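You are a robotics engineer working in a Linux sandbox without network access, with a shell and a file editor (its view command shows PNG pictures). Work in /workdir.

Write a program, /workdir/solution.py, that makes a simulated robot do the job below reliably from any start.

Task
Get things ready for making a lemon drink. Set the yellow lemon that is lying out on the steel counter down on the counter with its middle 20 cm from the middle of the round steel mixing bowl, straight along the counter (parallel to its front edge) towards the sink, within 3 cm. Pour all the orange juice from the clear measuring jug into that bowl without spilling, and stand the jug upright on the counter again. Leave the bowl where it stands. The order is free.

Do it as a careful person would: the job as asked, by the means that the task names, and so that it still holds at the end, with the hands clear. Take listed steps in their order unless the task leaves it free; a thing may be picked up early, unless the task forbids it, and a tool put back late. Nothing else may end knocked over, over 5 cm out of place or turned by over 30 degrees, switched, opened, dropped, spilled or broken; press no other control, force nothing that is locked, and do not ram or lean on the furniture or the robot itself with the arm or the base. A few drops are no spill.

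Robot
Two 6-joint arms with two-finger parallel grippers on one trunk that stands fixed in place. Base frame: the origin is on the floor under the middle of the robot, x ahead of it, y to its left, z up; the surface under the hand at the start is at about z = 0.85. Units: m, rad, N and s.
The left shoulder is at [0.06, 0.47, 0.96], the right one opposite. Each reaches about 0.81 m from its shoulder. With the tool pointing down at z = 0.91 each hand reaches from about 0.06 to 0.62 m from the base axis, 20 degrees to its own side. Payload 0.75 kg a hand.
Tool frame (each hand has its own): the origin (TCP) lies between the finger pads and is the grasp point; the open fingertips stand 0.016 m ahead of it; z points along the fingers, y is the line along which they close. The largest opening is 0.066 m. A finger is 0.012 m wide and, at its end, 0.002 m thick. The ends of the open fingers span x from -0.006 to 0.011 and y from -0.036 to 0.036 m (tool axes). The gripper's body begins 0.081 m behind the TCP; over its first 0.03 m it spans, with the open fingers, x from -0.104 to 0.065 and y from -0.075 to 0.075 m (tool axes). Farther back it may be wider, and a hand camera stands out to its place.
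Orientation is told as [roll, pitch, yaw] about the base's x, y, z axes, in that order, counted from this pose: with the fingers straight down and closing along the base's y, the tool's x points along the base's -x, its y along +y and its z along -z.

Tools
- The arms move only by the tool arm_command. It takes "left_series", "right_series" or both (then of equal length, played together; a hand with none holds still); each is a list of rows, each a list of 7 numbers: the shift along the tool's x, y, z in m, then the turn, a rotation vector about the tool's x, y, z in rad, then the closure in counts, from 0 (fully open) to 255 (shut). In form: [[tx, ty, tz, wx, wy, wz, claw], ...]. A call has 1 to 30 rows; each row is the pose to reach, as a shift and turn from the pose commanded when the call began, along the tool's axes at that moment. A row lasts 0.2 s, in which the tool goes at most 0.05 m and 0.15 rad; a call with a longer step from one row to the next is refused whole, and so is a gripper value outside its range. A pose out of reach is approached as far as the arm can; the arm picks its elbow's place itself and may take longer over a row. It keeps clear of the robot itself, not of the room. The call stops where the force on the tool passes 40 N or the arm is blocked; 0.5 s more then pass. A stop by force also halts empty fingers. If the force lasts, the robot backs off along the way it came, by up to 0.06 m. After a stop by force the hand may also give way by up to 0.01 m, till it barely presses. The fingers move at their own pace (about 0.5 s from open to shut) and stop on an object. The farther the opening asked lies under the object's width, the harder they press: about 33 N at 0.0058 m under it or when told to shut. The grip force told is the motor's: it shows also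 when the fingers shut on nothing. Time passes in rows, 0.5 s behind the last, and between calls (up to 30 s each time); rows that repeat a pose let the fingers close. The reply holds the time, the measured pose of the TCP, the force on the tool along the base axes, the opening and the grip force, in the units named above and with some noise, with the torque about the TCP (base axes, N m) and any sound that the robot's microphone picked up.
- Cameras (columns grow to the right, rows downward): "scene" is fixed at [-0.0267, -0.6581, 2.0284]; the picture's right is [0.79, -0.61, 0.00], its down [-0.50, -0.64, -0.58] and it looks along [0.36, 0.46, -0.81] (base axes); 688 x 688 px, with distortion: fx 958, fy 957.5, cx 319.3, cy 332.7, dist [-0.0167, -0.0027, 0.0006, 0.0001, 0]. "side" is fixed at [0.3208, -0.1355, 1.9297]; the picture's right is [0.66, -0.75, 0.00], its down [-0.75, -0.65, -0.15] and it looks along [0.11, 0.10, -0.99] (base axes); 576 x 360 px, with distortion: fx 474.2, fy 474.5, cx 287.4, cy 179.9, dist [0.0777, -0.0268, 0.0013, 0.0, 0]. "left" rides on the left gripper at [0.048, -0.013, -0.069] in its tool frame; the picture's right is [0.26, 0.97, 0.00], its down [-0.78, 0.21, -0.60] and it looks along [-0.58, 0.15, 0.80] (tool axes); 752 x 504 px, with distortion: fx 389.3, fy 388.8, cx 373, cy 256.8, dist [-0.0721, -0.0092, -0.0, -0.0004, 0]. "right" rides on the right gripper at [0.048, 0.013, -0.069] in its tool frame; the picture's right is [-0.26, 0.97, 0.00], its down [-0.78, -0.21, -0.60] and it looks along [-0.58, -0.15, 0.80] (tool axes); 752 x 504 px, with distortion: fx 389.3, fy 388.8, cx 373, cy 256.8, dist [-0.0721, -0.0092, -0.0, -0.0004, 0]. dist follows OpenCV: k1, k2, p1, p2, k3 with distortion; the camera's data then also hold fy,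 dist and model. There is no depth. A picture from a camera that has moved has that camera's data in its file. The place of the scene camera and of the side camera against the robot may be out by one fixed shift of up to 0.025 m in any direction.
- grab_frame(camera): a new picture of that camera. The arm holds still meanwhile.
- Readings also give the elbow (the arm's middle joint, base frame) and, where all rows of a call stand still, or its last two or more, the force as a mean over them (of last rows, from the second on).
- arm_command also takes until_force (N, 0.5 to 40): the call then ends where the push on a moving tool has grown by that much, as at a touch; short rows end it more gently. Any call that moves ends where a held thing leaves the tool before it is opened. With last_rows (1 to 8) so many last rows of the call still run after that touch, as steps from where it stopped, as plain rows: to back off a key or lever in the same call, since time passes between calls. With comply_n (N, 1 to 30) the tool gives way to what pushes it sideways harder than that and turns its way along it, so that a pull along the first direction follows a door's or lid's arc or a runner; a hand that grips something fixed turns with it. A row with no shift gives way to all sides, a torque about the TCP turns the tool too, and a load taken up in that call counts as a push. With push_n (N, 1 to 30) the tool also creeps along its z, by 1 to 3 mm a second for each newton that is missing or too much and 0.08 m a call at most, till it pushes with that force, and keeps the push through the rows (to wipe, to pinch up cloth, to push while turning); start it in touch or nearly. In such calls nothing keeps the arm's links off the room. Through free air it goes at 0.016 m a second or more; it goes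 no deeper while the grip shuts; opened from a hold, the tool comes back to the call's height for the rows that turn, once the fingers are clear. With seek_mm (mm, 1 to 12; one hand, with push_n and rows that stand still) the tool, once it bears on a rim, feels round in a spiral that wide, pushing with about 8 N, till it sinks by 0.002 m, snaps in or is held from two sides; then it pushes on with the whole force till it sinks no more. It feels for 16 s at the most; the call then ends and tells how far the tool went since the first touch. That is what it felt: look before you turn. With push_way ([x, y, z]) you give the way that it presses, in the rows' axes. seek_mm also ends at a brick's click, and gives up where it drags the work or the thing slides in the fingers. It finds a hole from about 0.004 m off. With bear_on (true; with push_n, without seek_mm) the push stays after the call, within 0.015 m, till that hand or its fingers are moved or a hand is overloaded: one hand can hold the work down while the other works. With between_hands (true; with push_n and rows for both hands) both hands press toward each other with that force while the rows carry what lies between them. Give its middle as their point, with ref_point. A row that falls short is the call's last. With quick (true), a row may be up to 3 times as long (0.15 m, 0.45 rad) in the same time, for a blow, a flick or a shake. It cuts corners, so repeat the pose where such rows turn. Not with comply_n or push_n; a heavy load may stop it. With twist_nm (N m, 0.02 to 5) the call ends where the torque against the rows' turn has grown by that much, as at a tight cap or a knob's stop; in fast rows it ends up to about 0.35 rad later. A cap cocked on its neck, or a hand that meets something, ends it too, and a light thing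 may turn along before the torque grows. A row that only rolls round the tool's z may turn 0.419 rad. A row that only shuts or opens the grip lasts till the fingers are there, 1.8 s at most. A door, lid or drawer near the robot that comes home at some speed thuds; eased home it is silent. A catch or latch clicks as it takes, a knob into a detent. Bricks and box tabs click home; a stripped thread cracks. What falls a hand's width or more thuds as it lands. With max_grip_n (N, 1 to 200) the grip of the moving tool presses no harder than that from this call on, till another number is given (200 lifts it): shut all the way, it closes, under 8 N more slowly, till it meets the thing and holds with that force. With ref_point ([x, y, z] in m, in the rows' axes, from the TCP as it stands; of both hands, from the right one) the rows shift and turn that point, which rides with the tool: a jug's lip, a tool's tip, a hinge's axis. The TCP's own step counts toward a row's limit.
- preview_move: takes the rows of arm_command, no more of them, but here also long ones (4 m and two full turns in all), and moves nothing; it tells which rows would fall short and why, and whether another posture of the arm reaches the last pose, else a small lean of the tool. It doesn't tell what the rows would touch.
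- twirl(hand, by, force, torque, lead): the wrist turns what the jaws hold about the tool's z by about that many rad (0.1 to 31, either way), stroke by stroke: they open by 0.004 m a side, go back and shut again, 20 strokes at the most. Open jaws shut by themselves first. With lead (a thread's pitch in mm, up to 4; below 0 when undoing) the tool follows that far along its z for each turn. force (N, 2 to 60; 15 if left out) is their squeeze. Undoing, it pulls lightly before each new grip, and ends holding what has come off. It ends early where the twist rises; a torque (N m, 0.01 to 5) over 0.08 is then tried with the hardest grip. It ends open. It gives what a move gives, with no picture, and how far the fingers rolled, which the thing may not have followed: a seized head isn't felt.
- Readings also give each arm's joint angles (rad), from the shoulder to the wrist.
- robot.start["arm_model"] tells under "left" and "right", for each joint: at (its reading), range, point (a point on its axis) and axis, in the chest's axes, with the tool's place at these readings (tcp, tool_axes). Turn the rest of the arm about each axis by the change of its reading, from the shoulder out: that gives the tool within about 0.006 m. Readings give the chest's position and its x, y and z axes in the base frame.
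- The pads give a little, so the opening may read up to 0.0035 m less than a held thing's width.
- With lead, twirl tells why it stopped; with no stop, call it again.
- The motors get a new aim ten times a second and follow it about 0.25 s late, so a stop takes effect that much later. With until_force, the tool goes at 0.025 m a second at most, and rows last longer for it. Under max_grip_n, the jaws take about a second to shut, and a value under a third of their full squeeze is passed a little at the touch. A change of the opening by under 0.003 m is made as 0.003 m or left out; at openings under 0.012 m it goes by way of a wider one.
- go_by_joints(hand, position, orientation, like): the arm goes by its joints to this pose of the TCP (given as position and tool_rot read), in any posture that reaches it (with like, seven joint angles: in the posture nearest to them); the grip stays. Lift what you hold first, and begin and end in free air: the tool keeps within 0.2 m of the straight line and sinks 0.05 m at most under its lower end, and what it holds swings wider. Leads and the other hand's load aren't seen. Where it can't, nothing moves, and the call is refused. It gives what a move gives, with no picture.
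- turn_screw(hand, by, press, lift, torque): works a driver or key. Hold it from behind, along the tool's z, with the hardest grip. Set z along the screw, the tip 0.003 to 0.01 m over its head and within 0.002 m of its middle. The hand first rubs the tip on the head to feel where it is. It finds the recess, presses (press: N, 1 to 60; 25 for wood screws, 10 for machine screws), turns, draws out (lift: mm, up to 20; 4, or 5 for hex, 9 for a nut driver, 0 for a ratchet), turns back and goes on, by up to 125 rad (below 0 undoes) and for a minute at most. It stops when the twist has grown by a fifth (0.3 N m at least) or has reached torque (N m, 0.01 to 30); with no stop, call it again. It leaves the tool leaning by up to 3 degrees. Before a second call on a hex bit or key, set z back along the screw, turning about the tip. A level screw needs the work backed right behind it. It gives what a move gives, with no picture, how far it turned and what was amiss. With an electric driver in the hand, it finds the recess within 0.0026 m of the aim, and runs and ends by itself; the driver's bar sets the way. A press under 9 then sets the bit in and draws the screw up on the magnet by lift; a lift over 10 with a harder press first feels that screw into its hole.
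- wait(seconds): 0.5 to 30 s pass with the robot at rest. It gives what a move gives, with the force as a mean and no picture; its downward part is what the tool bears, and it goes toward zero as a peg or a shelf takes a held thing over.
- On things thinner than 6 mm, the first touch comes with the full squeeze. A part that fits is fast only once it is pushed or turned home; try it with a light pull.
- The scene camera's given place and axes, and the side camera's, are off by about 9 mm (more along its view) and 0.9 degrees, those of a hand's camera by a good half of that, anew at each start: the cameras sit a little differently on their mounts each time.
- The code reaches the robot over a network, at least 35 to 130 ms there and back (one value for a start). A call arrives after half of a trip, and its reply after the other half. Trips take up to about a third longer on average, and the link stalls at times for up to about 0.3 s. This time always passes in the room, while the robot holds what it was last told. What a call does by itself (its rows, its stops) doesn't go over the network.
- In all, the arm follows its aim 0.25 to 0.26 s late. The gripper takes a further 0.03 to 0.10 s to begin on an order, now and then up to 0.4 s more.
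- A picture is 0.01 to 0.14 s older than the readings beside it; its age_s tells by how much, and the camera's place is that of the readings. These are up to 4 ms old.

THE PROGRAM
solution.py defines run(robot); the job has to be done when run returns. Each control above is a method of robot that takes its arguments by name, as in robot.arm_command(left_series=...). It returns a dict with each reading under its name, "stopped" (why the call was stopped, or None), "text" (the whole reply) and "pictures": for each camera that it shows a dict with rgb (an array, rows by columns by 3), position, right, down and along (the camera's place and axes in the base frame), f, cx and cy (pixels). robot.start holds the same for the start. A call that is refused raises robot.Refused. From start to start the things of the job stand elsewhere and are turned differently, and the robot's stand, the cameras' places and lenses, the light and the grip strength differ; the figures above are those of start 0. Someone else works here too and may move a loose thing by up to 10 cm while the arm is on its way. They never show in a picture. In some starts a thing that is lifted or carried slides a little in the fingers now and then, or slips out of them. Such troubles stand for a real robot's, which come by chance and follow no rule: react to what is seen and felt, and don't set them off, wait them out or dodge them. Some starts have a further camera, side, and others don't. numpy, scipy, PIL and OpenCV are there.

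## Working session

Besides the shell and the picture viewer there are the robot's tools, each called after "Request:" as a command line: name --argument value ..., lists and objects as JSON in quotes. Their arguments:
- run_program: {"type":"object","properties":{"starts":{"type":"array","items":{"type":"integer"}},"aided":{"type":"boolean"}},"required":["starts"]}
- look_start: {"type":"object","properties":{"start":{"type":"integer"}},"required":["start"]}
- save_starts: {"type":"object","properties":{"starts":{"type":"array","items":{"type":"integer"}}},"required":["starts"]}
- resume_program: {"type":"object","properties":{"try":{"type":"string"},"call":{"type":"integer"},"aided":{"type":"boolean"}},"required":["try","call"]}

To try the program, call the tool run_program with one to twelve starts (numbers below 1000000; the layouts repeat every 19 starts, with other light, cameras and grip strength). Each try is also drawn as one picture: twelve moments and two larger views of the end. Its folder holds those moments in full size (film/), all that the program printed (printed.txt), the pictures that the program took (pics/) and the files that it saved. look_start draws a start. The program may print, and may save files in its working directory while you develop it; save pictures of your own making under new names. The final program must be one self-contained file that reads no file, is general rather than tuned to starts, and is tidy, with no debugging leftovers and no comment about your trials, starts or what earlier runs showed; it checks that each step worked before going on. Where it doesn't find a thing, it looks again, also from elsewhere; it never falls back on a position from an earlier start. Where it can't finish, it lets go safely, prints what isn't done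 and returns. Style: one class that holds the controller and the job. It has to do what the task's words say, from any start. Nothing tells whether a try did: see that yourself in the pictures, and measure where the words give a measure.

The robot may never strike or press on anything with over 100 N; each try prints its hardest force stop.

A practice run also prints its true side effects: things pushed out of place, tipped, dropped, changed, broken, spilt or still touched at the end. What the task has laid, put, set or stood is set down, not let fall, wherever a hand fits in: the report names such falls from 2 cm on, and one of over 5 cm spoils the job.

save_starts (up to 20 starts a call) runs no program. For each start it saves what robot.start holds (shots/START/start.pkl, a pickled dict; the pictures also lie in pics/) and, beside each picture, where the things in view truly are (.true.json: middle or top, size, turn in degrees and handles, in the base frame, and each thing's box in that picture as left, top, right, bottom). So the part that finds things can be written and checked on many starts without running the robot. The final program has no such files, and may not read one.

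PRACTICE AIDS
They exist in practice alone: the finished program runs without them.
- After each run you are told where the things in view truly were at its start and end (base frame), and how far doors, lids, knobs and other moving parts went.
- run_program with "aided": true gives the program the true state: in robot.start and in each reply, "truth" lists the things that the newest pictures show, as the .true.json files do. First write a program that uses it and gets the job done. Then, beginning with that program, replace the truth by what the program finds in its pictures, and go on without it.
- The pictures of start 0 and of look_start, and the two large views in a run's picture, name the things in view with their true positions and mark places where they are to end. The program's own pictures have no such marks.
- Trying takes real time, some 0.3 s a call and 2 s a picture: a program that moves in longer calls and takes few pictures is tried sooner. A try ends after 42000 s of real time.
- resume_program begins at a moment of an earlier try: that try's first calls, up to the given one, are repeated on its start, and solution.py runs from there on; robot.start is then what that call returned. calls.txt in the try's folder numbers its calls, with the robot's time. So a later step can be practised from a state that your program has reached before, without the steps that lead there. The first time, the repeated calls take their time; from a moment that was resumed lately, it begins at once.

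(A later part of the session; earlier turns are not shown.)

```bash
cd /workdir; cat head.py arm.py
```

```text
"""Pour the orange juice into the mixing bowl and lay the lemon 20 cm beside it.

The right arm does the work. Things are found by fitting the outlines of their
shapes to the pictures: coarsely in the fixed cameras, closely in the hand's.
A pose is a pair of a place and a matrix whose columns are its axes.
"""
import itertools

import cv2
import numpy as np
from scipy.spatial.transform import Rotation

UP = np.array([0.0, 0.0, 1.0])
FLAT = np.array([1.0, 1.0, 0.0])
SHIFT_X, SHIFT_Y, SHIFT_Z, TURN_X, TURN_Y, TURN_Z = np.eye(6)

# The counter runs along y. Small things may lie anywhere on it, tall ones stand along its back.
COUNTER_Z = 0.85
TO_SINK = np.array([0.0, -1.0, 0.0])
WORK_AREA = ((0.22, 0.72), (-0.62, 0.40))
STANDING_ROOM = ((0.39, 0.45), (-0.44, 0.0))
LOW_CLUTTER, HIGH_CLUTTER, CLUTTER_X = 0.04, 0.28, 0.68

BOWL_RADIUS, BOWL_HEIGHT = 0.129, 0.125
LEMON_HALF_LENGTH, LEMON_RADIUS = 0.040, 0.0287
LEMON_GAP, LEMON_TOLERANCE = 0.20, 0.03

# The jug's frame lies in the middle of its foot, with x towards the handle.
JUG_HEIGHT, JUG_FOOT_RADIUS, JUG_RIM_RADIUS = 0.145, 0.050, 0.060
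JUG_LIP = np.array([-0.071, 0.0, 0.1448])
JUG_POINTS = np.array([(radius * np.cos(angle), radius * np.sin(angle), height)
                       for radius, height in ((JUG_FOOT_RADIUS, 0.0), (-JUG_LIP[0], JUG_HEIGHT))
                       for angle in np.linspace(0, 2 * np.pi, 12, endpoint=False)])
HANDLE_X, HANDLE_TOP, HANDLE_END, HANDLE_BEND = 0.0943, 0.134, 0.034, 0.016
HANDLE_HALF_WIDTH, HANDLE_HALF_THICKNESS = 0.0114, 0.0052
HANDLE_GRIP = np.array([HANDLE_X, 0.0, 0.095])

TOOL_DOWN = np.diag([-1.0, 1.0, -1.0])
UPPER_ARM, FOREARM, HAND, ELBOW_OFFSET = 0.3058, 0.30, 0.20, 0.196
MAX_SPAN = 0.597
FULL_OPENING = 0.066
# The outline of one open fingertip in the tool's frame.
FINGER = np.array([[0.0111, 0.0416, 0.0004], [0.0074, 0.034, 0.0184],
                   [-0.002, 0.033, 0.0161], [-0.0089, 0.0348, -0.0029]])
# Corners of the hand behind its fingertips: finger roots, rail, what stands out to both sides, wrist.
HAND_POINTS = np.array(
    [(x, y, -0.055) for x in (-0.025, 0.025) for y in (-0.06, 0.06)]
    + [(x, y, z) for x in (-0.035, 0.035) for y in (-0.075, 0.0, 0.075) for z in (-0.081, -0.125)]
    + [(-0.11, y, z) for y in (-0.03, 0.03) for z in (-0.081, -0.135)]
    + [(0.062, y, z) for y in (0.0, 0.026) for z in (-0.065, -0.095)]
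    + [(x, y, z) for x in (-0.035, 0.035) for y in (-0.035, 0.035) for z in (-0.17, -0.22)])
WHOLE_HAND = np.vstack([HAND_POINTS, FINGER, FINGER * [1, -1, 1]])

JUG_STANDOFF, JUG_OPENING, GRIP_DEPTH = 0.10, 0.027, 0.003
SET_DOWN_PUSH = 0.012
POUR_GAP, FULL_TILT = 0.035, 116
LEMON_LIFT, LEMON_SQUEEZE = 0.035, 15
ROUNDS = 8


def turn(vector):
    return Rotation.from_rotvec(vector).as_matrix()


def turn_of(matrix):
    return Rotation.from_matrix(matrix).as_rotvec()


def about_y(angle):
    c, s = np.cos(angle), np.sin(angle)
    return np.array([[c, 0.0, s], [0.0, 1.0, 0.0], [-s, 0.0, c]])


def about_z(angle):
    c, s = np.cos(angle), np.sin(angle)
    return np.array([[c, -s, 0.0], [s, c, 0.0], [0.0, 0.0, 1.0]])


def unit(vector):
    return vector / (np.linalg.norm(vector, axis=-1, keepdims=True) + 1e-12)


def heading(vector):
    return float(np.arctan2(vector[1], vector[0]))


def towards(angle):
    return np.array([np.cos(angle), np.sin(angle), 0.0])


def apart(a, b):
    return float(np.linalg.norm((a - b)[:2]))


def inside(place, area):
    return all(low <= value <= high for value, (low, high) in zip(place, area))


def raised(pose, lift):
    return pose[0] + lift * UP, pose[1]


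def drawn_back(pose, distance):
    return pose[0] - distance * pose[1][:, 2], pose[1]


def turned(pose, pivot, rotation):
    return pivot + rotation @ (pose[0] - pivot), rotation @ pose[1]


def tool_for(thing, hold):
    """The tool's pose that puts a held thing in a pose; hold is the thing's pose in the tool's frame."""
    axes = thing[1] @ hold[1].T
    return thing[0] - axes @ hold[0], axes


def tightness(gap):
    return np.inf if gap < 0.01 else 4 * max(1 - gap / 0.04, 0.0) ** 2


def cheapest(options):
    """Of (cost, plan) pairs the one that costs least; its plan is None if none is possible."""
    cost, plan = min(options, key=lambda option: option[0], default=(np.inf, None))
    return cost, plan if np.isfinite(cost) else None


def ranked(options):
    return sorted((option for option in options if np.isfinite(option[0])), key=lambda option: option[0])


def steps(reach, step):
    return np.linspace(-reach, reach, 2 * int(round(reach / step)) + 1)


def grid(*ranges):
    """Moves (three shifts, three turns) from one (way, values) pair for each dimension."""
    ways = np.array([way for way, _ in ranges], float)
    return np.array(list(itertools.product(*(values for _, values in ranges)))) @ ways


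def ring(radius, height, angles):
    return np.stack([radius * np.cos(angles), radius * np.sin(angles), height + 0 * angles], -1)


def pieces(points):
    return np.stack([points[:-1], points[1:]], 1)


def line(start, end, count):
    return pieces(np.linspace(start, end, count + 1))


class LemonDrink:
    """The arm's controller, its eyes and the job. A step that fails raises RuntimeError."""

    def __init__(self, robot):
        self.robot = robot
        self.state = robot.start
        model, pictures = robot.start["arm_model"]["right"], robot.start["pictures"]
        self.shoulder = np.array(robot.start["chest position"]) + model["point"][1]
        self.limits = np.delete(model["range"], 2, 0)
        self.aim = place, axes = self.pose()
        self.opening = self.release = FULL_OPENING
        self.held_width = None

        picture = pictures["right"]
        self.camera_axes = np.array([picture["right"], picture["down"], picture["along"]]) @ axes
        self.given_mount = self.mount = axes.T @ (picture["position"] - place)
        self.mount_rate = 0.3

        # For each fixed camera: where it last saw things, and how far that is from where the hand finds them.
        self.shifts = {name: np.zeros(3) for name in ("scene", "side") if name in pictures}
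        self.seen_bowl, self.seen_lemon = {}, {}
        self.bowl = self.jug = self.lemon = None
        self.bowl_checked = False
        self.level = 0.0
        self.poured = False
        self.lemon_miss = np.inf

    # ----------------------------------------------------------- kinematics

    def pose(self):
        axes = Rotation.from_euler("xyz", self.state["right_tool_rot"]).as_matrix() @ TOOL_DOWN
        return np.array(self.state["right_position"]), axes

    @staticmethod
    def pointing(bearing, dip):
        """Tool axes that point along a bearing and dip below level; the fingers close level."""
        return about_z(bearing) @ about_y(np.pi / 2 + dip)

    def wrist(self, pose):
        return pose[0] - HAND * pose[1][:, 2] - self.shoulder

    def forward(self, joints):
        waist, shoulder, elbow, twist, bend, roll = joints
        upper = about_z(waist) @ about_y(shoulder + ELBOW_OFFSET)
        fore = about_z(waist) @ about_y(shoulder + elbow)
        axes = fore @ about_z(twist) @ about_y(bend) @ about_z(roll)
        return self.shoulder + UPPER_ARM * upper[:, 2] + FOREARM * fore[:, 2] + HAND * axes[:, 2], axes

    def inverse(self, pose):
        """Joint angles with the elbow up, for the pose or the nearest one in reach."""
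        wrist = self.wrist(pose)
        span = min(max(np.linalg.norm(wrist), 0.02), UPPER_ARM + FOREARM - 1e-6)
        lean = np.arctan2(np.hypot(wrist[0], wrist[1]), wrist[2])
        upper = lean - np.arccos((UPPER_ARM ** 2 + span ** 2 - FOREARM ** 2) / (2 * UPPER_ARM * span))
        fore = lean + np.arccos((FOREARM ** 2 + span ** 2 - UPPER_ARM ** 2) / (2 * FOREARM * span))
        rest = (about_z(heading(wrist)) @ about_y(fore)).T @ pose[1]
        return np.array([heading(wrist), upper - ELBOW_OFFSET, fore - upper + ELBOW_OFFSET,
                         heading(rest[:, 2]), np.arctan2(np.hypot(rest[0, 2], rest[1, 2]), rest[2, 2]),
                         np.arctan2(rest[2, 1], -rest[2, 0])])

    def joints(self):
        """The commanded joint angles, but the readings for joints that are not near them."""
        read, commanded = np.delete(self.state["right_joint angles"], 2), self.inverse(self.aim)
        return np.where(np.abs(read - commanded) > 0.1, read, commanded)

    def flipped(self):
        """Whether the wrist, in passing straight, has come to bend the other way."""
        return np.abs(self.joints() - self.inverse(self.aim)).max() > 1.2

    def strain(self, poses):
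        """How awkward a path is for the joints: 0 is easy, infinity is impossible."""
        wrists = np.array([self.wrist(pose) for pose in poses])
        slack = MAX_SPAN - np.linalg.norm(wrists, axis=1).max()
        if slack < 0:
            return np.inf
        joints = np.array([self.inverse(pose) for pose in poses])
        margins = np.array([
            slack / 0.025,
            (np.linalg.norm(wrists[:, :2], axis=1).min() - 0.07) / 0.08,
            (min((joints - self.limits[:, 0]).min(), (self.limits[:, 1] - joints).min()) - 0.1) / 0.2,
            (joints[:, 4].min() - 0.1) / 0.3,
            (1.5 - np.abs(np.diff(joints, axis=0)).max(initial=0.0)) / 0.5])
        return np.inf if margins.min() < 0 else float((np.maximum(1 - margins, 0) ** 2).sum())

    def clearance(self, poses, ignore=None, floor=LOW_CLUTTER, body=HAND_POINTS):
        """The least gap between the hand, or another body, and the counter or what stands on it."""
        points = np.vstack([body @ axes.T + place for place, axes in poses])
        gaps = [points[:, 2] - COUNTER_Z - floor,
                np.maximum(CLUTTER_X - points[:, 0], points[:, 2] - COUNTER_Z - HIGH_CLUTTER)]
        posts = []
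        if self.bowl is not None:
            posts.append((self.bowl, BOWL_RADIUS, BOWL_HEIGHT))
        if self.lemon is not None and ignore != "lemon":
            posts.append((self.lemon[0], LEMON_HALF_LENGTH, 2 * LEMON_RADIUS))
        if self.jug is not None and ignore != "jug":
            place, axes = self.jug
            posts += [(place + x * axes[:, 0], radius, JUG_HEIGHT)
                      for x, radius in ((0.0, JUG_RIM_RADIUS), (-0.05, 0.024), (0.08, 0.022))]
        for place, radius, height in posts:
            beside = np.linalg.norm((points - place)[:, :2], axis=1) - radius
            above = points[:, 2] - COUNTER_Z - height
            gaps.append(np.where((beside > 0) & (above > 0), np.hypot(beside, above),
                                 np.maximum(beside, above)))
        return float(min(gap.min() for gap in gaps))

    def cost(self, poses, ignore=None, floor=LOW_CLUTTER):
        return self.strain(poses) + tightness(self.clearance(poses, ignore, floor))

    # --------------------------------------------------------------- moving

    @staticmethod
    def between(start, end, step=0.03, swing=0.1):
        """Poses on the straight way from one pose to another, without the first."""
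        shift, spin = end[0] - start[0], turn_of(end[1] @ start[1].T)
        count = int(max(np.linalg.norm(shift) / step, np.linalg.norm(spin) / swing)) + 1
        return [(start[0] + shift * i / count, turn(spin * i / count) @ start[1])
                for i in range(1, count + 1)]

    def swung(self, start, end):
        """Poses that turn about the vertical, the wrist on an arc round the shoulder."""
        arcs, leans = [], []
        for pose in (start, end):
            wrist = self.wrist(pose)
            aside = heading(about_z(-heading(wrist) - np.pi / 2) @ pose[1][:, 1])
            arcs.append([np.linalg.norm(wrist[:2]), wrist[2], heading(wrist), aside])
            leans.append(about_z(-heading(wrist) - aside) @ pose[1])
        change, spin = np.subtract(arcs[1], arcs[0]), turn_of(leans[1] @ leans[0].T)
        count = int(max(np.linalg.norm(end[0] - start[0]) / 0.016, abs(change[2:]).sum() / 0.07)) + 2
        poses = []
        for share in np.linspace(0, 1, count + 1):
            share -= np.sin(2 * np.pi * share) / (4 * np.pi)
            radius, height, azimuth, aside = arcs[0] + share * change
            axes = about_z(azimuth + aside) @ turn(share * spin) @ leans[0]
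            poses.append((self.shoulder + radius * towards(azimuth) + height * UP + HAND * axes[:, 2], axes))
        return poses

    def play(self, poses, **options):
        """Command the poses, one a row. False if the arm was stopped on the way."""
        poses = [pose for a, b in zip([self.aim] + poses, poses) for pose in self.between(a, b, 0.048, 0.145)]
        closure = int(round(255 * (1 - self.opening / FULL_OPENING)))
        for first in range(0, len(poses), 30):
            place, axes = self.aim
            part = poses[first:first + 30]
            rows = [[*(axes.T @ (p - place)).tolist(), *turn_of(axes.T @ a).tolist(), closure]
                    for p, a in part]
            self.state = self.robot.arm_command(right_series=rows, **options)
            self.aim = self.pose() if self.state["stopped"] else part[-1]
            if self.held_width and self.state["right_gripper_width"] < 0.5 * self.held_width:
                self.held_width = None
                raise RuntimeError("what the hand held has slipped out")
            if self.state["stopped"]:
                return False
        return True

    def move(self, poses):
        if not self.play(poses):
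            raise RuntimeError(f"the arm was stopped: {self.state['stopped']}")

    def set_opening(self, opening, **options):
        self.opening, self.held_width = opening, None
        self.play([self.aim] * 3, **options)
        return self.state["right_gripper_width"]

    def lead(self, pose):
        """The command for a pose, given how far the soft joints now trail their command."""
        place, axes = self.pose()
        shift, spin = self.aim[0] - place, turn_of(self.aim[1] @ axes.T)
        shift *= min(1.0, 0.035 / (np.linalg.norm(shift) + 1e-9))
        spin *= min(1.0, 0.12 / (np.linalg.norm(spin) + 1e-9))
        return pose[0] + shift, turn(spin) @ pose[1]

    def slide(self, pose, within=0.002):
        """Go straight to a pose, and shift the command until the readings tell that pose."""
        for _ in range(6):
            place, axes = self.pose()
            if np.linalg.norm(place - pose[0]) < within and np.linalg.norm(turn_of(axes @ pose[1].T)) < 10 * within:
                break
            self.move(self.between(self.aim, self.lead(pose), 0.014, 0.05))

    def nearest(self, poses):
        place, axes = self.pose()
        return int(np.argmin([np.linalg.norm(p - place) + 0.1 * np.linalg.norm(a - axes) for p, a in poses]))

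    def follow(self, poses, size=16):
        """Take a load to the start of a path and along it, easing the joints' trail into each part."""
        self.slide(poses[0], 0.006)
        if self.flipped():
            self.move(self.joint_path([self.joints(), self.inverse(self.aim)]))
            self.slide(poses[0], 0.006)
        poses, stops = poses[1:], 0
        while poses:
            part = [self.lead(pose) for pose in poses[:size]]
            error = np.clip(self.aim[0] - (2 * part[0][0] - part[min(1, len(part) - 1)][0]), -0.015, 0.015)
            if self.play([(place + share * error, axes) for (place, axes), share
                          in zip(part, np.linspace(1, 0, len(part) + 1)[1:])]):
                poses = poses[size:]
                continue
            stops += 1
            if stops > 2:
                raise RuntimeError(f"the arm was stopped: {self.state['stopped']}")
            poses = poses[self.nearest(poses[:size]):]

    def joint_path(self, waypoints):
        poses, last = [self.forward(waypoints[0])], waypoints[0]
        for a, b in zip(waypoints, waypoints[1:]):
            for joints in np.linspace(a, b, int(np.abs(b - a).max() / 0.02) + 2)[1:]:
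                place, axes = self.forward(joints)
                if (np.linalg.norm(place - poses[-1][0]) > 0.025 or np.abs(axes - poses[-1][1]).max() > 0.08
                        or np.abs(joints - last).max() > 0.15):
                    poses.append((place, axes))
                    last = joints
        return poses[1:] + [self.forward(waypoints[-1])]

    def lifted_joints(self, pose, lift):
        """Joints for the pose drawn back along the fingers and lifted, within easy reach."""
        place, axes = raised(drawn_back(pose, 0.3 * lift), lift)
        while np.linalg.norm(self.wrist((place, axes))) > MAX_SPAN - 0.01:
            place = place - 0.01 * unit(self.wrist((place, axes)) * FLAT + 0.1 * UP)
        return np.clip(self.inverse((place, axes)), self.limits[:, 0] + 0.1, self.limits[:, 1] - 0.1)

    def travel(self, pose):
        """Take the empty hand to a pose by the joints, over the top where the direct way is tight."""
        for _ in range(2):
            ways = []
            for lift in (0.0, 0.06, 0.12, 0.2):
                over = [self.lifted_joints(end, lift) for end in (self.aim, pose) if lift]
                way = self.joint_path([self.joints(), *over, self.inverse(pose)])
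                ways.append((lift + 20 * self.crowding(way), way))
            self.move(cheapest(ways)[1])
            if not self.flipped():
                return

    def crowding(self, way):
        """By how much a way comes nearer to things than it has to; the farther from its ends, the more room it needs."""
        gaps = np.array([self.clearance([pose], floor=0.02, body=WHOLE_HAND) for pose in [self.aim] + way])
        rows = np.arange(len(gaps))
        wanted = np.minimum(np.minimum(gaps[0] + 0.006 * rows, gaps[-1] + 0.006 * rows[::-1]), 0.08)
        return float((wanted - gaps).max())
```

```bash
cd /workdir; cat plan.py
```

```text
    # ------------------------------------------------------------- planning

    def viewpoint(self, target, bearing, dip, distance):
        """The pose in reach that comes nearest to showing a point above the fingers in the way asked for."""
        sight = unit(np.array([-0.02, -0.29, 1.0])) @ self.camera_axes
        options = []
        for aside, lean, nearer in itertools.product((0, 0.3, -0.3, 0.6, -0.6, 1.0, -1.0, 1.6, -1.6),
                                                     (0, 0.15, 0.3, 0.45, 0.6, 0.8), (0, 0.04, -0.04, -0.1)):
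            axes = self.pointing(bearing + aside, dip - lean)
            pose = (target - axes @ (self.mount + (distance - nearer) * sight), axes)
            cost = (aside / 0.6) ** 2 + (lean / 0.3) ** 2 + (nearer / 0.05) ** 2 + 0.5 * self.strain([pose])
            options.append((cost, pose))
        return next((pose for _, pose in ranked(options) if self.clearance([pose], body=WHOLE_HAND) > 0.04), None)

    def jug_hold(self, point, side, dip):
        """The jug's pose in the tool's frame when a point of it is pinched from within and without."""
        axes = self.pointing(heading(point) + side * np.pi / 2, dip).T
        return -axes @ point - GRIP_DEPTH * UP, axes

    def grip_cost(self, jug, hold):
        """The cost of the hand's way to or from the jug where it stands."""
        grip = tool_for(jug, hold)
        path = [drawn_back(grip, back) for back in np.linspace(JUG_STANDOFF, 0, 4)] + [raised(grip, 0.04)]
        return self.cost(path, "jug")

    def tipping(self, side, swing, skew, short):
        """Poses of the jug for each row of the pour: briskly to near the first drop, then slowly.

        It is tipped across the arm's line (swing), a little askew of its spout
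        (skew) and short of the bowl's middle, all of which save reach.
        """
        outward = unit((self.bowl - self.shoulder) * FLAT)
        way = heading(outward) + side * swing
        ready = np.arctan((JUG_HEIGHT - self.level) / 0.075) - 0.22
        poses = []
        for tilt in np.r_[np.arange(0, ready, 0.045), np.arange(ready, np.radians(FULL_TILT), 0.0175)]:
            axes = turn(tilt * towards(way + np.pi / 2)) @ about_z(way + np.pi - side * skew)
            foot = JUG_HEIGHT * np.cos(tilt) + (JUG_LIP[0] + JUG_FOOT_RADIUS) * np.sin(tilt)
            lip = (self.bowl - 0.02 * towards(way) + (BOWL_HEIGHT + POUR_GAP + max(foot, 0.0)) * UP
                   - (short + 0.14 * max(1 - tilt / ready, 0.0)) * outward)
            poses.append((lip - axes @ JUG_LIP, axes))
        return poses

    def plan_tipping(self, side, hold):
        """The cost and the tool's poses of the easiest pour with this hold."""
        styles = itertools.product((1.57, 1.4), (0.0, 0.2, 0.35, 0.45), np.arange(0, 0.075, 0.01))
        best = (np.inf, None)
        for cost, style in ranked(((skew / 0.35) ** 2 + (short / 0.03) ** 2 + 1.57 - swing, (swing, skew, short))
                                  for swing, skew, short in styles):
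            if cost < best[0]:
                poses = [tool_for(jug, hold) for jug in self.tipping(side, *style)]
                best = cheapest([best, (cost + 4 * self.cost(poses[::3], "jug"), poses)])
        return best

    def plan_carry(self, start, end, hold):
        """The cost and the poses of the jug's swing from above where it stands to a pose in the air."""
        body = JUG_POINTS @ hold[1].T + hold[0]
        options = []
        for lift in (0.23, 0.17, 0.12, 0.085):
            swing = self.swung(raised(start, lift), end)
            cost = self.cost(swing, "jug") + tightness(self.clearance(swing, "jug", body=body))
            options.append((cost + 2 * abs(lift - 0.17), swing))
        return cheapest(options)

    def plan_pour(self):
        """The cost, and the side and hold, of the best grip on the handle that can carry the jug and pour."""
        holds = [(side, dip, self.jug_hold(HANDLE_GRIP, side, dip))
                 for side in (1, -1) for dip in np.radians([20, 25, 32, 40])]
        best = (np.inf, None)
        for cost, side, hold in ranked((self.grip_cost(self.jug, hold) + ((dip - 0.44) / 0.25) ** 2, side, hold)
                                       for side, dip, hold in holds):
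            tipping, poses = self.plan_tipping(side, hold) if cost < best[0] else (np.inf, None)
            if poses:
                carry = self.plan_carry(tool_for(self.jug, hold), poses[0], hold)[0]
                best = cheapest([best, (cost + tipping + carry, (side, hold))])
        return best

    def stands(self, turns):
        """Free poses for the jug on the counter with the given turns, each after its cost."""
        place, axes = self.jug
        (x0, x1), (y0, y1) = STANDING_ROOM
        spots = [place] + [np.array([x, y, place[2]]) for x in (x0, x1) for y in np.arange(y0, y1, 0.04)]
        poses = [(20 * apart(spot, place) + 5 * abs(yaw), (spot, about_z(yaw) @ axes)) for spot in spots for yaw in turns]
        return ranked((cost + tightness(self.clearance([pose], "jug", -1.0, JUG_POINTS)), pose) for cost, pose in poses)

    def with_jug_at(self, pose, plan):
        """What a plan would cost if the jug stood elsewhere."""
        jug, self.jug = self.jug, pose
        cost = plan()[0]
        self.jug = jug
        return cost

    def plan_stand(self, hold):
        """Where to stand the jug after the pour: where it was, unless that is in the lemon's way."""
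        best = (np.inf, None)
        for cost, pose in self.stands((0.0, 0.5, -0.5)):
            if cost < best[0]:
                cost += self.grip_cost(pose, hold) + self.plan_carry(tool_for(pose, hold), self.aim, hold)[0]
            if cost < best[0]:
                hindrance = 0.0 if self.lemon is None else min(self.with_jug_at(pose, self.plan_lemon), 20.0)
                best = cheapest([best, (cost + max(hindrance - 2.0, 0.0), pose)])
        return best[1] or self.jug

    def plan_turn(self, plan):
        """A hold on the rim from above and a pose to bring the jug to with it, where a plan can work; or None."""
        holds = [self.jug_hold(ring(JUG_RIM_RADIUS - 0.002, JUG_HEIGHT - 0.008, angle), side, dip)
                 for angle in np.radians([70, 100, 130, -70, -100, -130]) for side in (1, -1) for dip in (1.57, 1.3)]
        holds = ranked((self.grip_cost(self.jug, hold), hold) for hold in holds)
        for _, pose in self.stands(steps(1.2, 0.4))[:60]:
            ways = [(cost + self.grip_cost(pose, hold) + self.cost(self.swung(
                raised(tool_for(self.jug, hold), 0.02), raised(tool_for(pose, hold), 0.02)), "jug"), hold)
                for cost, hold in holds[:8]]
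            way = [(place, self.jug[1]) for place in np.linspace(self.jug[0], pose[0], 8)]
            cost, hold = cheapest(ways)
            if cost < 3 and self.clearance(way, "jug", -1.0, JUG_POINTS) > 0.01 and self.with_jug_at(pose, plan) < 8:
                return hold, pose
        return None

    def lemon_goal(self):
        return (self.bowl + LEMON_GAP * TO_SINK) * FLAT + (COUNTER_Z + LEMON_RADIUS) * UP

    @staticmethod
    def lemon_approach(grip):
        """The poses from which the hand looks at the lemon on its way in."""
        place, axes = grip
        return [(place + axes @ offset, axes) for offset in ([0.02, 0, -0.12], [0, 0, -0.06], [0, 0, -0.03])]

    def lemon_grips(self, place, bearings):
        """The ways to hold the lemon at a place on the counter as (cost, dip, pose), the best first."""
        options = []
        for (bearing, fault), dip in itertools.product(bearings, np.radians(np.arange(45, 116, 10))):
            grip = drawn_back((place, self.pointing(bearing, dip)), 0.002)
            path = self.lemon_approach(grip) + [grip, raised(grip, LEMON_LIFT)]
            options.append((fault + self.cost(path, "lemon", 0.0) + ((dip - 1.15) / 0.6) ** 2, dip, grip))
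        return ranked(options)

    def plan_lemon_carry(self, take, lay):
        """The cost and the poses of the lowest free swing for the held lemon."""
        options = []
        for lift in (LEMON_LIFT, 0.19):
            swing = self.swung(raised(take, lift), raised(lay, lift))
            gap = self.clearance(swing, "lemon", -1.0, np.zeros((1, 3))) - LEMON_RADIUS
            cost = self.cost(self.between(take, swing[0]) + swing + self.between(swing[-1], lay), "lemon", 0.0)
            options.append((cost + tightness(gap) + 30 * (lift - LEMON_LIFT), swing))
        return cheapest(options)

    def plan_laying(self, takes):
        """The cost and the best pair of poses for taking the lemon, of those given, and laying it."""
        lays = self.lemon_grips(self.lemon_goal(), [(bearing, 0.0) for bearing in np.arange(0, 6.28, 0.26)])
        pairs = ranked((take[0] + lay[0] + ((take[1] - lay[1]) / 0.25) ** 2, take[2], lay[2])
                       for take in takes for lay in lays if abs(take[1] - lay[1]) < 0.6)
        best = (np.inf, None)
        for cost, take, lay in pairs[:100]:
            if cost < best[0]:
                best = cheapest([best, (cost + self.plan_lemon_carry(take, lay)[0], (take, lay))])
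        return best

    def plan_lemon(self):
        """The same for all grips across the lemon's waist."""
        place, axes = self.lemon
        along = [(heading(axes[:, 0]) + end + aside, (aside / 0.25) ** 2)
                 for end in (0, np.pi) for aside in (0, 0.2, -0.2, 0.35, -0.35)]
        return self.plan_laying(self.lemon_grips(place, along))
```

```bash
cd /workdir; cat job.py
```

```text
    # ------------------------------------------------------- finding things

    def glance(self, pictures=None):
        """Update the bowl and the lemon from the fixed cameras; returns their views."""
        views = {name: self.develop(pictures[name]) if pictures else self.view_of(name) for name in self.shifts}
        bowls = {name: self.bowl_in(view) for name, view in views.items()}
        lemons = {name: self.lemon_in(view) for name, view in views.items()}
        self.seen_bowl = {name: place for name, (place, rate) in bowls.items() if rate > 0.2}
        self.seen_lemon = {name: pose for name, pose in lemons.items() if pose}
        if self.seen_bowl:
            self.bowl = self.agreed(self.seen_bowl)
        if self.seen_lemon:
            place = self.agreed({name: pose[0] for name, pose in self.seen_lemon.items()})
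            self.lemon = place, list(self.seen_lemon.values())[-1][1]
        return views

    def agreed(self, places):
        return np.mean([place + self.shifts[name] for name, place in places.items()], axis=0)

    def look_at(self, target, bearing, dip, distance):
        pose = self.viewpoint(target, bearing, dip, distance)
        if pose is None:
            return None
        self.travel(pose)
        return self.hand_view()

    def scan(self):
        """Views of the hand camera along the counter; the arm's moves also uncover the fixed cameras'."""
        for y in (-0.3, -0.1, 0.1, -0.45, 0.25):
            spot = np.array([0.43, y, COUNTER_Z])
            view = self.look_at(spot + 0.1 * UP, 0.6 * heading(spot - self.shoulder), 1.3, 0.38)
            if view:
                yield spot, view

    def bowl_guesses(self):
        if self.bowl is not None:
            yield self.bowl
        for _, view in self.scan():
            self.glance()
            place, rate = self.bowl_in(view)
            if self.seen_bowl or rate > 0.15:
                yield self.bowl if self.seen_bowl else place

    def find_bowl(self):
        """Measure the bowl with the hand camera, and bring the fixed cameras into line with that."""
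        for near in self.bowl_guesses():
            view = self.look_at(near + BOWL_HEIGHT * UP, heading(near - self.shoulder), 1.1, 0.38)
            pose, rate = self.track(view, self.bowl_shape, (near, np.eye(3)), 0.06, 0.06) if view else (None, 0)
            if rate > 0.3:
                self.bowl = self.levelled(view, pose)[0][0] * FLAT + COUNTER_Z * UP
                for name, place in self.seen_bowl.items():
                    if apart(self.bowl, place) < 0.08:
                        self.shifts[name] = self.bowl - place
                self.bowl_checked = True
                return
        raise RuntimeError("the bowl was not found")

    def jug_guesses(self):
        if self.jug is not None:
            yield self.jug[0]
        spots = [(-rate, place + self.shifts[name])
                 for name, view in self.glance().items() for rate, place in self.jug_spots_in(view)]
        for _, place in ranked(spots)[:3]:
            yield place
        for spot, view in self.scan():
            pose = self.jug_in(view, spot)
            if pose:
                yield self.levelled(view, pose)[0][0]

    def find_jug(self):
        """Measure the upright jug and its juice from above."""
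        for near in self.jug_guesses():
            for bearing in (0.2, 0.6):
                view = self.look_at(near + 0.11 * UP, bearing, 1.4, 0.3)
                pose = view and self.jug_in(view, near)
                if not pose:
                    break
                self.jug, self.level = self.levelled(view, pose)[0], self.level_in(view, pose)
                if apart(self.jug[0], near) < 0.05:
                    return
                near = self.jug[0]
        raise RuntimeError("the jug was not found standing upright")

    def park(self, aside=0.0):
        self.travel((self.shoulder + [0.22, aside - 0.03, 0.28], self.pointing(2 * aside, 1.4)))

    def find_lemon(self):
        """Find the lemon, and measure how far it is from its goal."""
        for aside in (0.0, -0.15, 0.15):
            self.park(aside)
            self.glance()
            misses = [pose[0] - self.seen_bowl[name] - LEMON_GAP * TO_SINK
                      for name, pose in self.seen_lemon.items() if name in self.seen_bowl]
            if misses:
                self.lemon_miss = apart(np.mean(misses, axis=0), 0)
                return
        for _, view in self.scan():
            pose = self.lemon_in(view)
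            if pose:
                self.lemon, self.lemon_miss = pose, apart(pose[0], self.lemon_goal())
                return
        raise RuntimeError("the lemon was not found")

    # -------------------------------------------------------------- the jug

    def follow_jug(self, view, twist, reach, spin):
        """The jug's pose in a view close by, where the hand's tilt is misread by twist."""
        expected = turned(self.jug, view["tool"], twist.T)
        pose, rate = self.track(view, self.filled_jug_shape, expected, reach, spin)
        if rate < 0.17:
            raise RuntimeError("the jug is no longer where it was seen")
        return pose

    def take_jug(self, hold):
        """Steer the fingers round the jug's handle or rim by the hand camera, and shut them."""
        place, axes = self.jug
        bearing = heading(tool_for(self.jug, hold)[1][:, 1]) - np.pi / 2
        view = self.look_at(place + axes @ [0.035, 0.0, 0.085], bearing, 0.95, 0.27)
        if view is None:
            raise RuntimeError("the jug can't be looked at from the side")
        self.jug, twist = self.levelled(view, self.follow_jug(view, np.eye(3), 0.036, 0.05))
        place, axes = tool_for(self.jug, hold)
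        grip = (place, twist.T @ axes)
        self.release = JUG_OPENING
        self.set_opening(JUG_OPENING)
        self.travel(drawn_back(grip, JUG_STANDOFF))
        for back in (JUG_STANDOFF, 0.045, 0.02):
            self.slide(drawn_back(grip, back), 0.003)
            view = self.hand_view()
            seen = turned(self.follow_jug(view, twist, 0.018, 0.02), view["tool"], twist)
            shift = tool_for(seen, hold)[0] - grip[0]
            self.jug, grip = (self.jug[0] + shift, self.jug[1]), (grip[0] + shift, grip[1])
        self.slide(grip)
        width = self.set_opening(0.0, max_grip_n=200)
        return width, twist

    def set_down(self, pose):
        """Lower the load to a pose with a light push on the counter, take the push off, and let go."""
        self.move(self.between(self.aim, raised(pose, 0.025), 0.012))
        place, axes = self.lead(pose)
        self.play(self.between(self.aim, (place * FLAT + (pose[0][2] - SET_DOWN_PUSH) * UP, axes), 0.004))
        self.play([raised(self.aim, self.pose()[0][2] - self.aim[0][2])])
        self.let_go()

    def let_go(self):
        """Open the fingers as far as there is room, and draw them back."""
        self.set_opening(self.release)
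        self.play(self.between(self.aim, drawn_back(self.aim, 0.09), 0.015))
        self.release = FULL_OPENING
        self.set_opening(FULL_OPENING)

    def tip(self, poses):
        """Tip the jug along the poses, let it drain, and right it again whatever happens."""
        try:
            self.follow(poses, 8)
            self.state = self.robot.wait(seconds=4)
        finally:
            if self.held_width:
                self.follow([raised(pose, 0.02) for pose in poses[:self.nearest(poses) + 1:3][::-1]], 6)

    def stand_jug(self, hold, twist):
        """Bring the jug back from the air and stand it on the counter."""
        self.glance()
        self.jug = self.plan_stand(hold)
        place, axes = tool_for(self.jug, hold)
        grip = (place, twist.T @ axes)
        way = self.plan_carry(grip, self.pose(), hold)[1] or self.swung(raised(grip, 0.12), self.pose())
        self.follow(way[::-1])
        self.set_down(grip)

    def turn_jug(self, plan):
        """Take the jug by its rim and stand it so that a plan can work."""
        way = self.plan_turn(plan)
        if way is None:
            raise RuntimeError("the jug stands where the arm can't work with it")
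        hold, goal = way
        _, twist = self.take_jug(hold)
        place, axes = tool_for(goal, hold)
        grip, end = self.pose(), (place, twist.T @ axes)
        self.jug = goal
        self.follow(self.swung(raised(grip, 0.02), raised(end, 0.02)))
        self.set_down(end)
        self.find_jug()

    def pour_juice(self):
        self.find_jug()
        if self.level > 0 and self.plan_pour()[1] is None:
            self.turn_jug(self.plan_pour)
        if self.level > 0:
            self.empty_jug()
            self.find_jug()
        self.poured = self.level == 0

    def empty_jug(self):
        plan = self.plan_pour()[1]
        if plan is None:
            raise RuntimeError("no grip on the handle reaches the bowl")
        side, hold = plan
        width, twist = self.take_jug(hold)
        if not 0.006 < width < 0.014:
            raise RuntimeError("the fingers missed the handle")
        self.held_width = width
        grip = self.pose()
        poses = self.plan_tipping(side, hold)[1]
        way = poses and self.plan_carry(grip, poses[0], hold)[1]
        if not way:
            raise RuntimeError("there is no free way from the jug to the bowl")
        try:
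            self.follow(way)
            self.glance()
            poses = self.plan_tipping(side, hold)[1]
            if poses is None:
                raise RuntimeError("the bowl is out of reach")
            self.tip(poses)
        finally:
            if self.held_width:
                self.stand_jug(hold, twist)

    # ------------------------------------------------------------ the lemon

    def take_lemon(self, grip):
        """Steer the open fingers round the lemon by the hand camera, and shut them gently."""
        self.travel(self.lemon_approach(grip)[0])
        for stage, reach in enumerate((0.036, 0.02, 0.012)):
            self.slide(self.lemon_approach(grip)[stage], 0.003 if stage else 0.006)
            lemon = self.lemon_near(self.hand_view(), reach)
            if lemon is None or abs(lemon[1][:, 0] @ grip[1][:, 1]) > 0.55:
                raise RuntimeError("the lemon is no longer as it was seen")
            self.lemon = lemon
            grip = drawn_back((lemon[0], grip[1]), 0.002)
        self.slide(grip)
        width = self.set_opening(0.0, max_grip_n=LEMON_SQUEEZE)
        if not 0.045 < width < 0.0645:
            raise RuntimeError("the fingers missed the lemon")
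        self.held_width = width

    def lay_lemon(self):
        self.find_lemon()
        if self.lemon_miss < LEMON_TOLERANCE / 2:
            return
        if self.plan_lemon()[1] is None and self.jug is not None:
            self.turn_jug(self.plan_lemon)
        plan = self.plan_lemon()[1]
        if plan is None:
            raise RuntimeError("the lemon or its goal is out of reach")
        take, lay = plan
        self.lemon_miss = np.inf
        self.take_lemon(take)
        grip = self.pose()
        # The lemon in the hand tells how far off each fixed camera is in this part of the counter.
        for name, pose in self.seen_lemon.items():
            shift = (grip[0] + 0.002 * grip[1][:, 2] - pose[0]) * FLAT
            if apart(shift, self.shifts[name]) < 0.035:
                self.shifts[name] = shift
        if self.seen_bowl:
            self.bowl = self.agreed(self.seen_bowl)
        lay = drawn_back((self.lemon_goal(), lay[1]), 0.002)
        lay[0][2] = grip[0][2]
        way = self.plan_lemon_carry(grip, lay)[1]
        if way is None:
            raise RuntimeError("there is no free way for the lemon")
        try:
            self.follow(way)
        finally:
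            if self.held_width:
                place, axes = self.pose()
                self.set_down(lay if apart(place, lay[0]) < 0.03 else (place * FLAT + lay[0][2] * UP, axes))
        self.lemon = self.lemon_goal(), about_z(heading(lay[1][:, 1]) - np.pi / 2)
        self.find_lemon()

    # -------------------------------------------------------------- the job

    def attempt(self, step):
        """Run a step; if it fails, say why and free the hand. True if it ran to its end."""
        try:
            step()
            return True
        except (RuntimeError, self.robot.Refused) as trouble:
            print(f"{step.__name__}: {trouble}")
        try:
            if self.clearance([self.aim]) < 0.08 or self.opening != FULL_OPENING:
                self.let_go()
        except self.robot.Refused as trouble:
            print(f"let_go: {trouble}")
        return False

    def work(self):
        self.glance(self.robot.start["pictures"])
        for _ in range(ROUNDS):
            if not self.bowl_checked and not self.attempt(self.find_bowl):
                continue
            if not self.poured:
                self.attempt(self.pour_juice)
            self.attempt(self.lay_lemon)
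            if self.poured and self.lemon_miss < LEMON_TOLERANCE / 2:
                break
        self.attempt(self.park)
        if not self.poured:
            print("Not done: the jug was not seen standing upright and empty.")
        if self.lemon_miss > LEMON_TOLERANCE:
            print("Not done: the lemon was not seen at its place beside the bowl.")


def run(robot):
    LemonDrink(robot).work()
```

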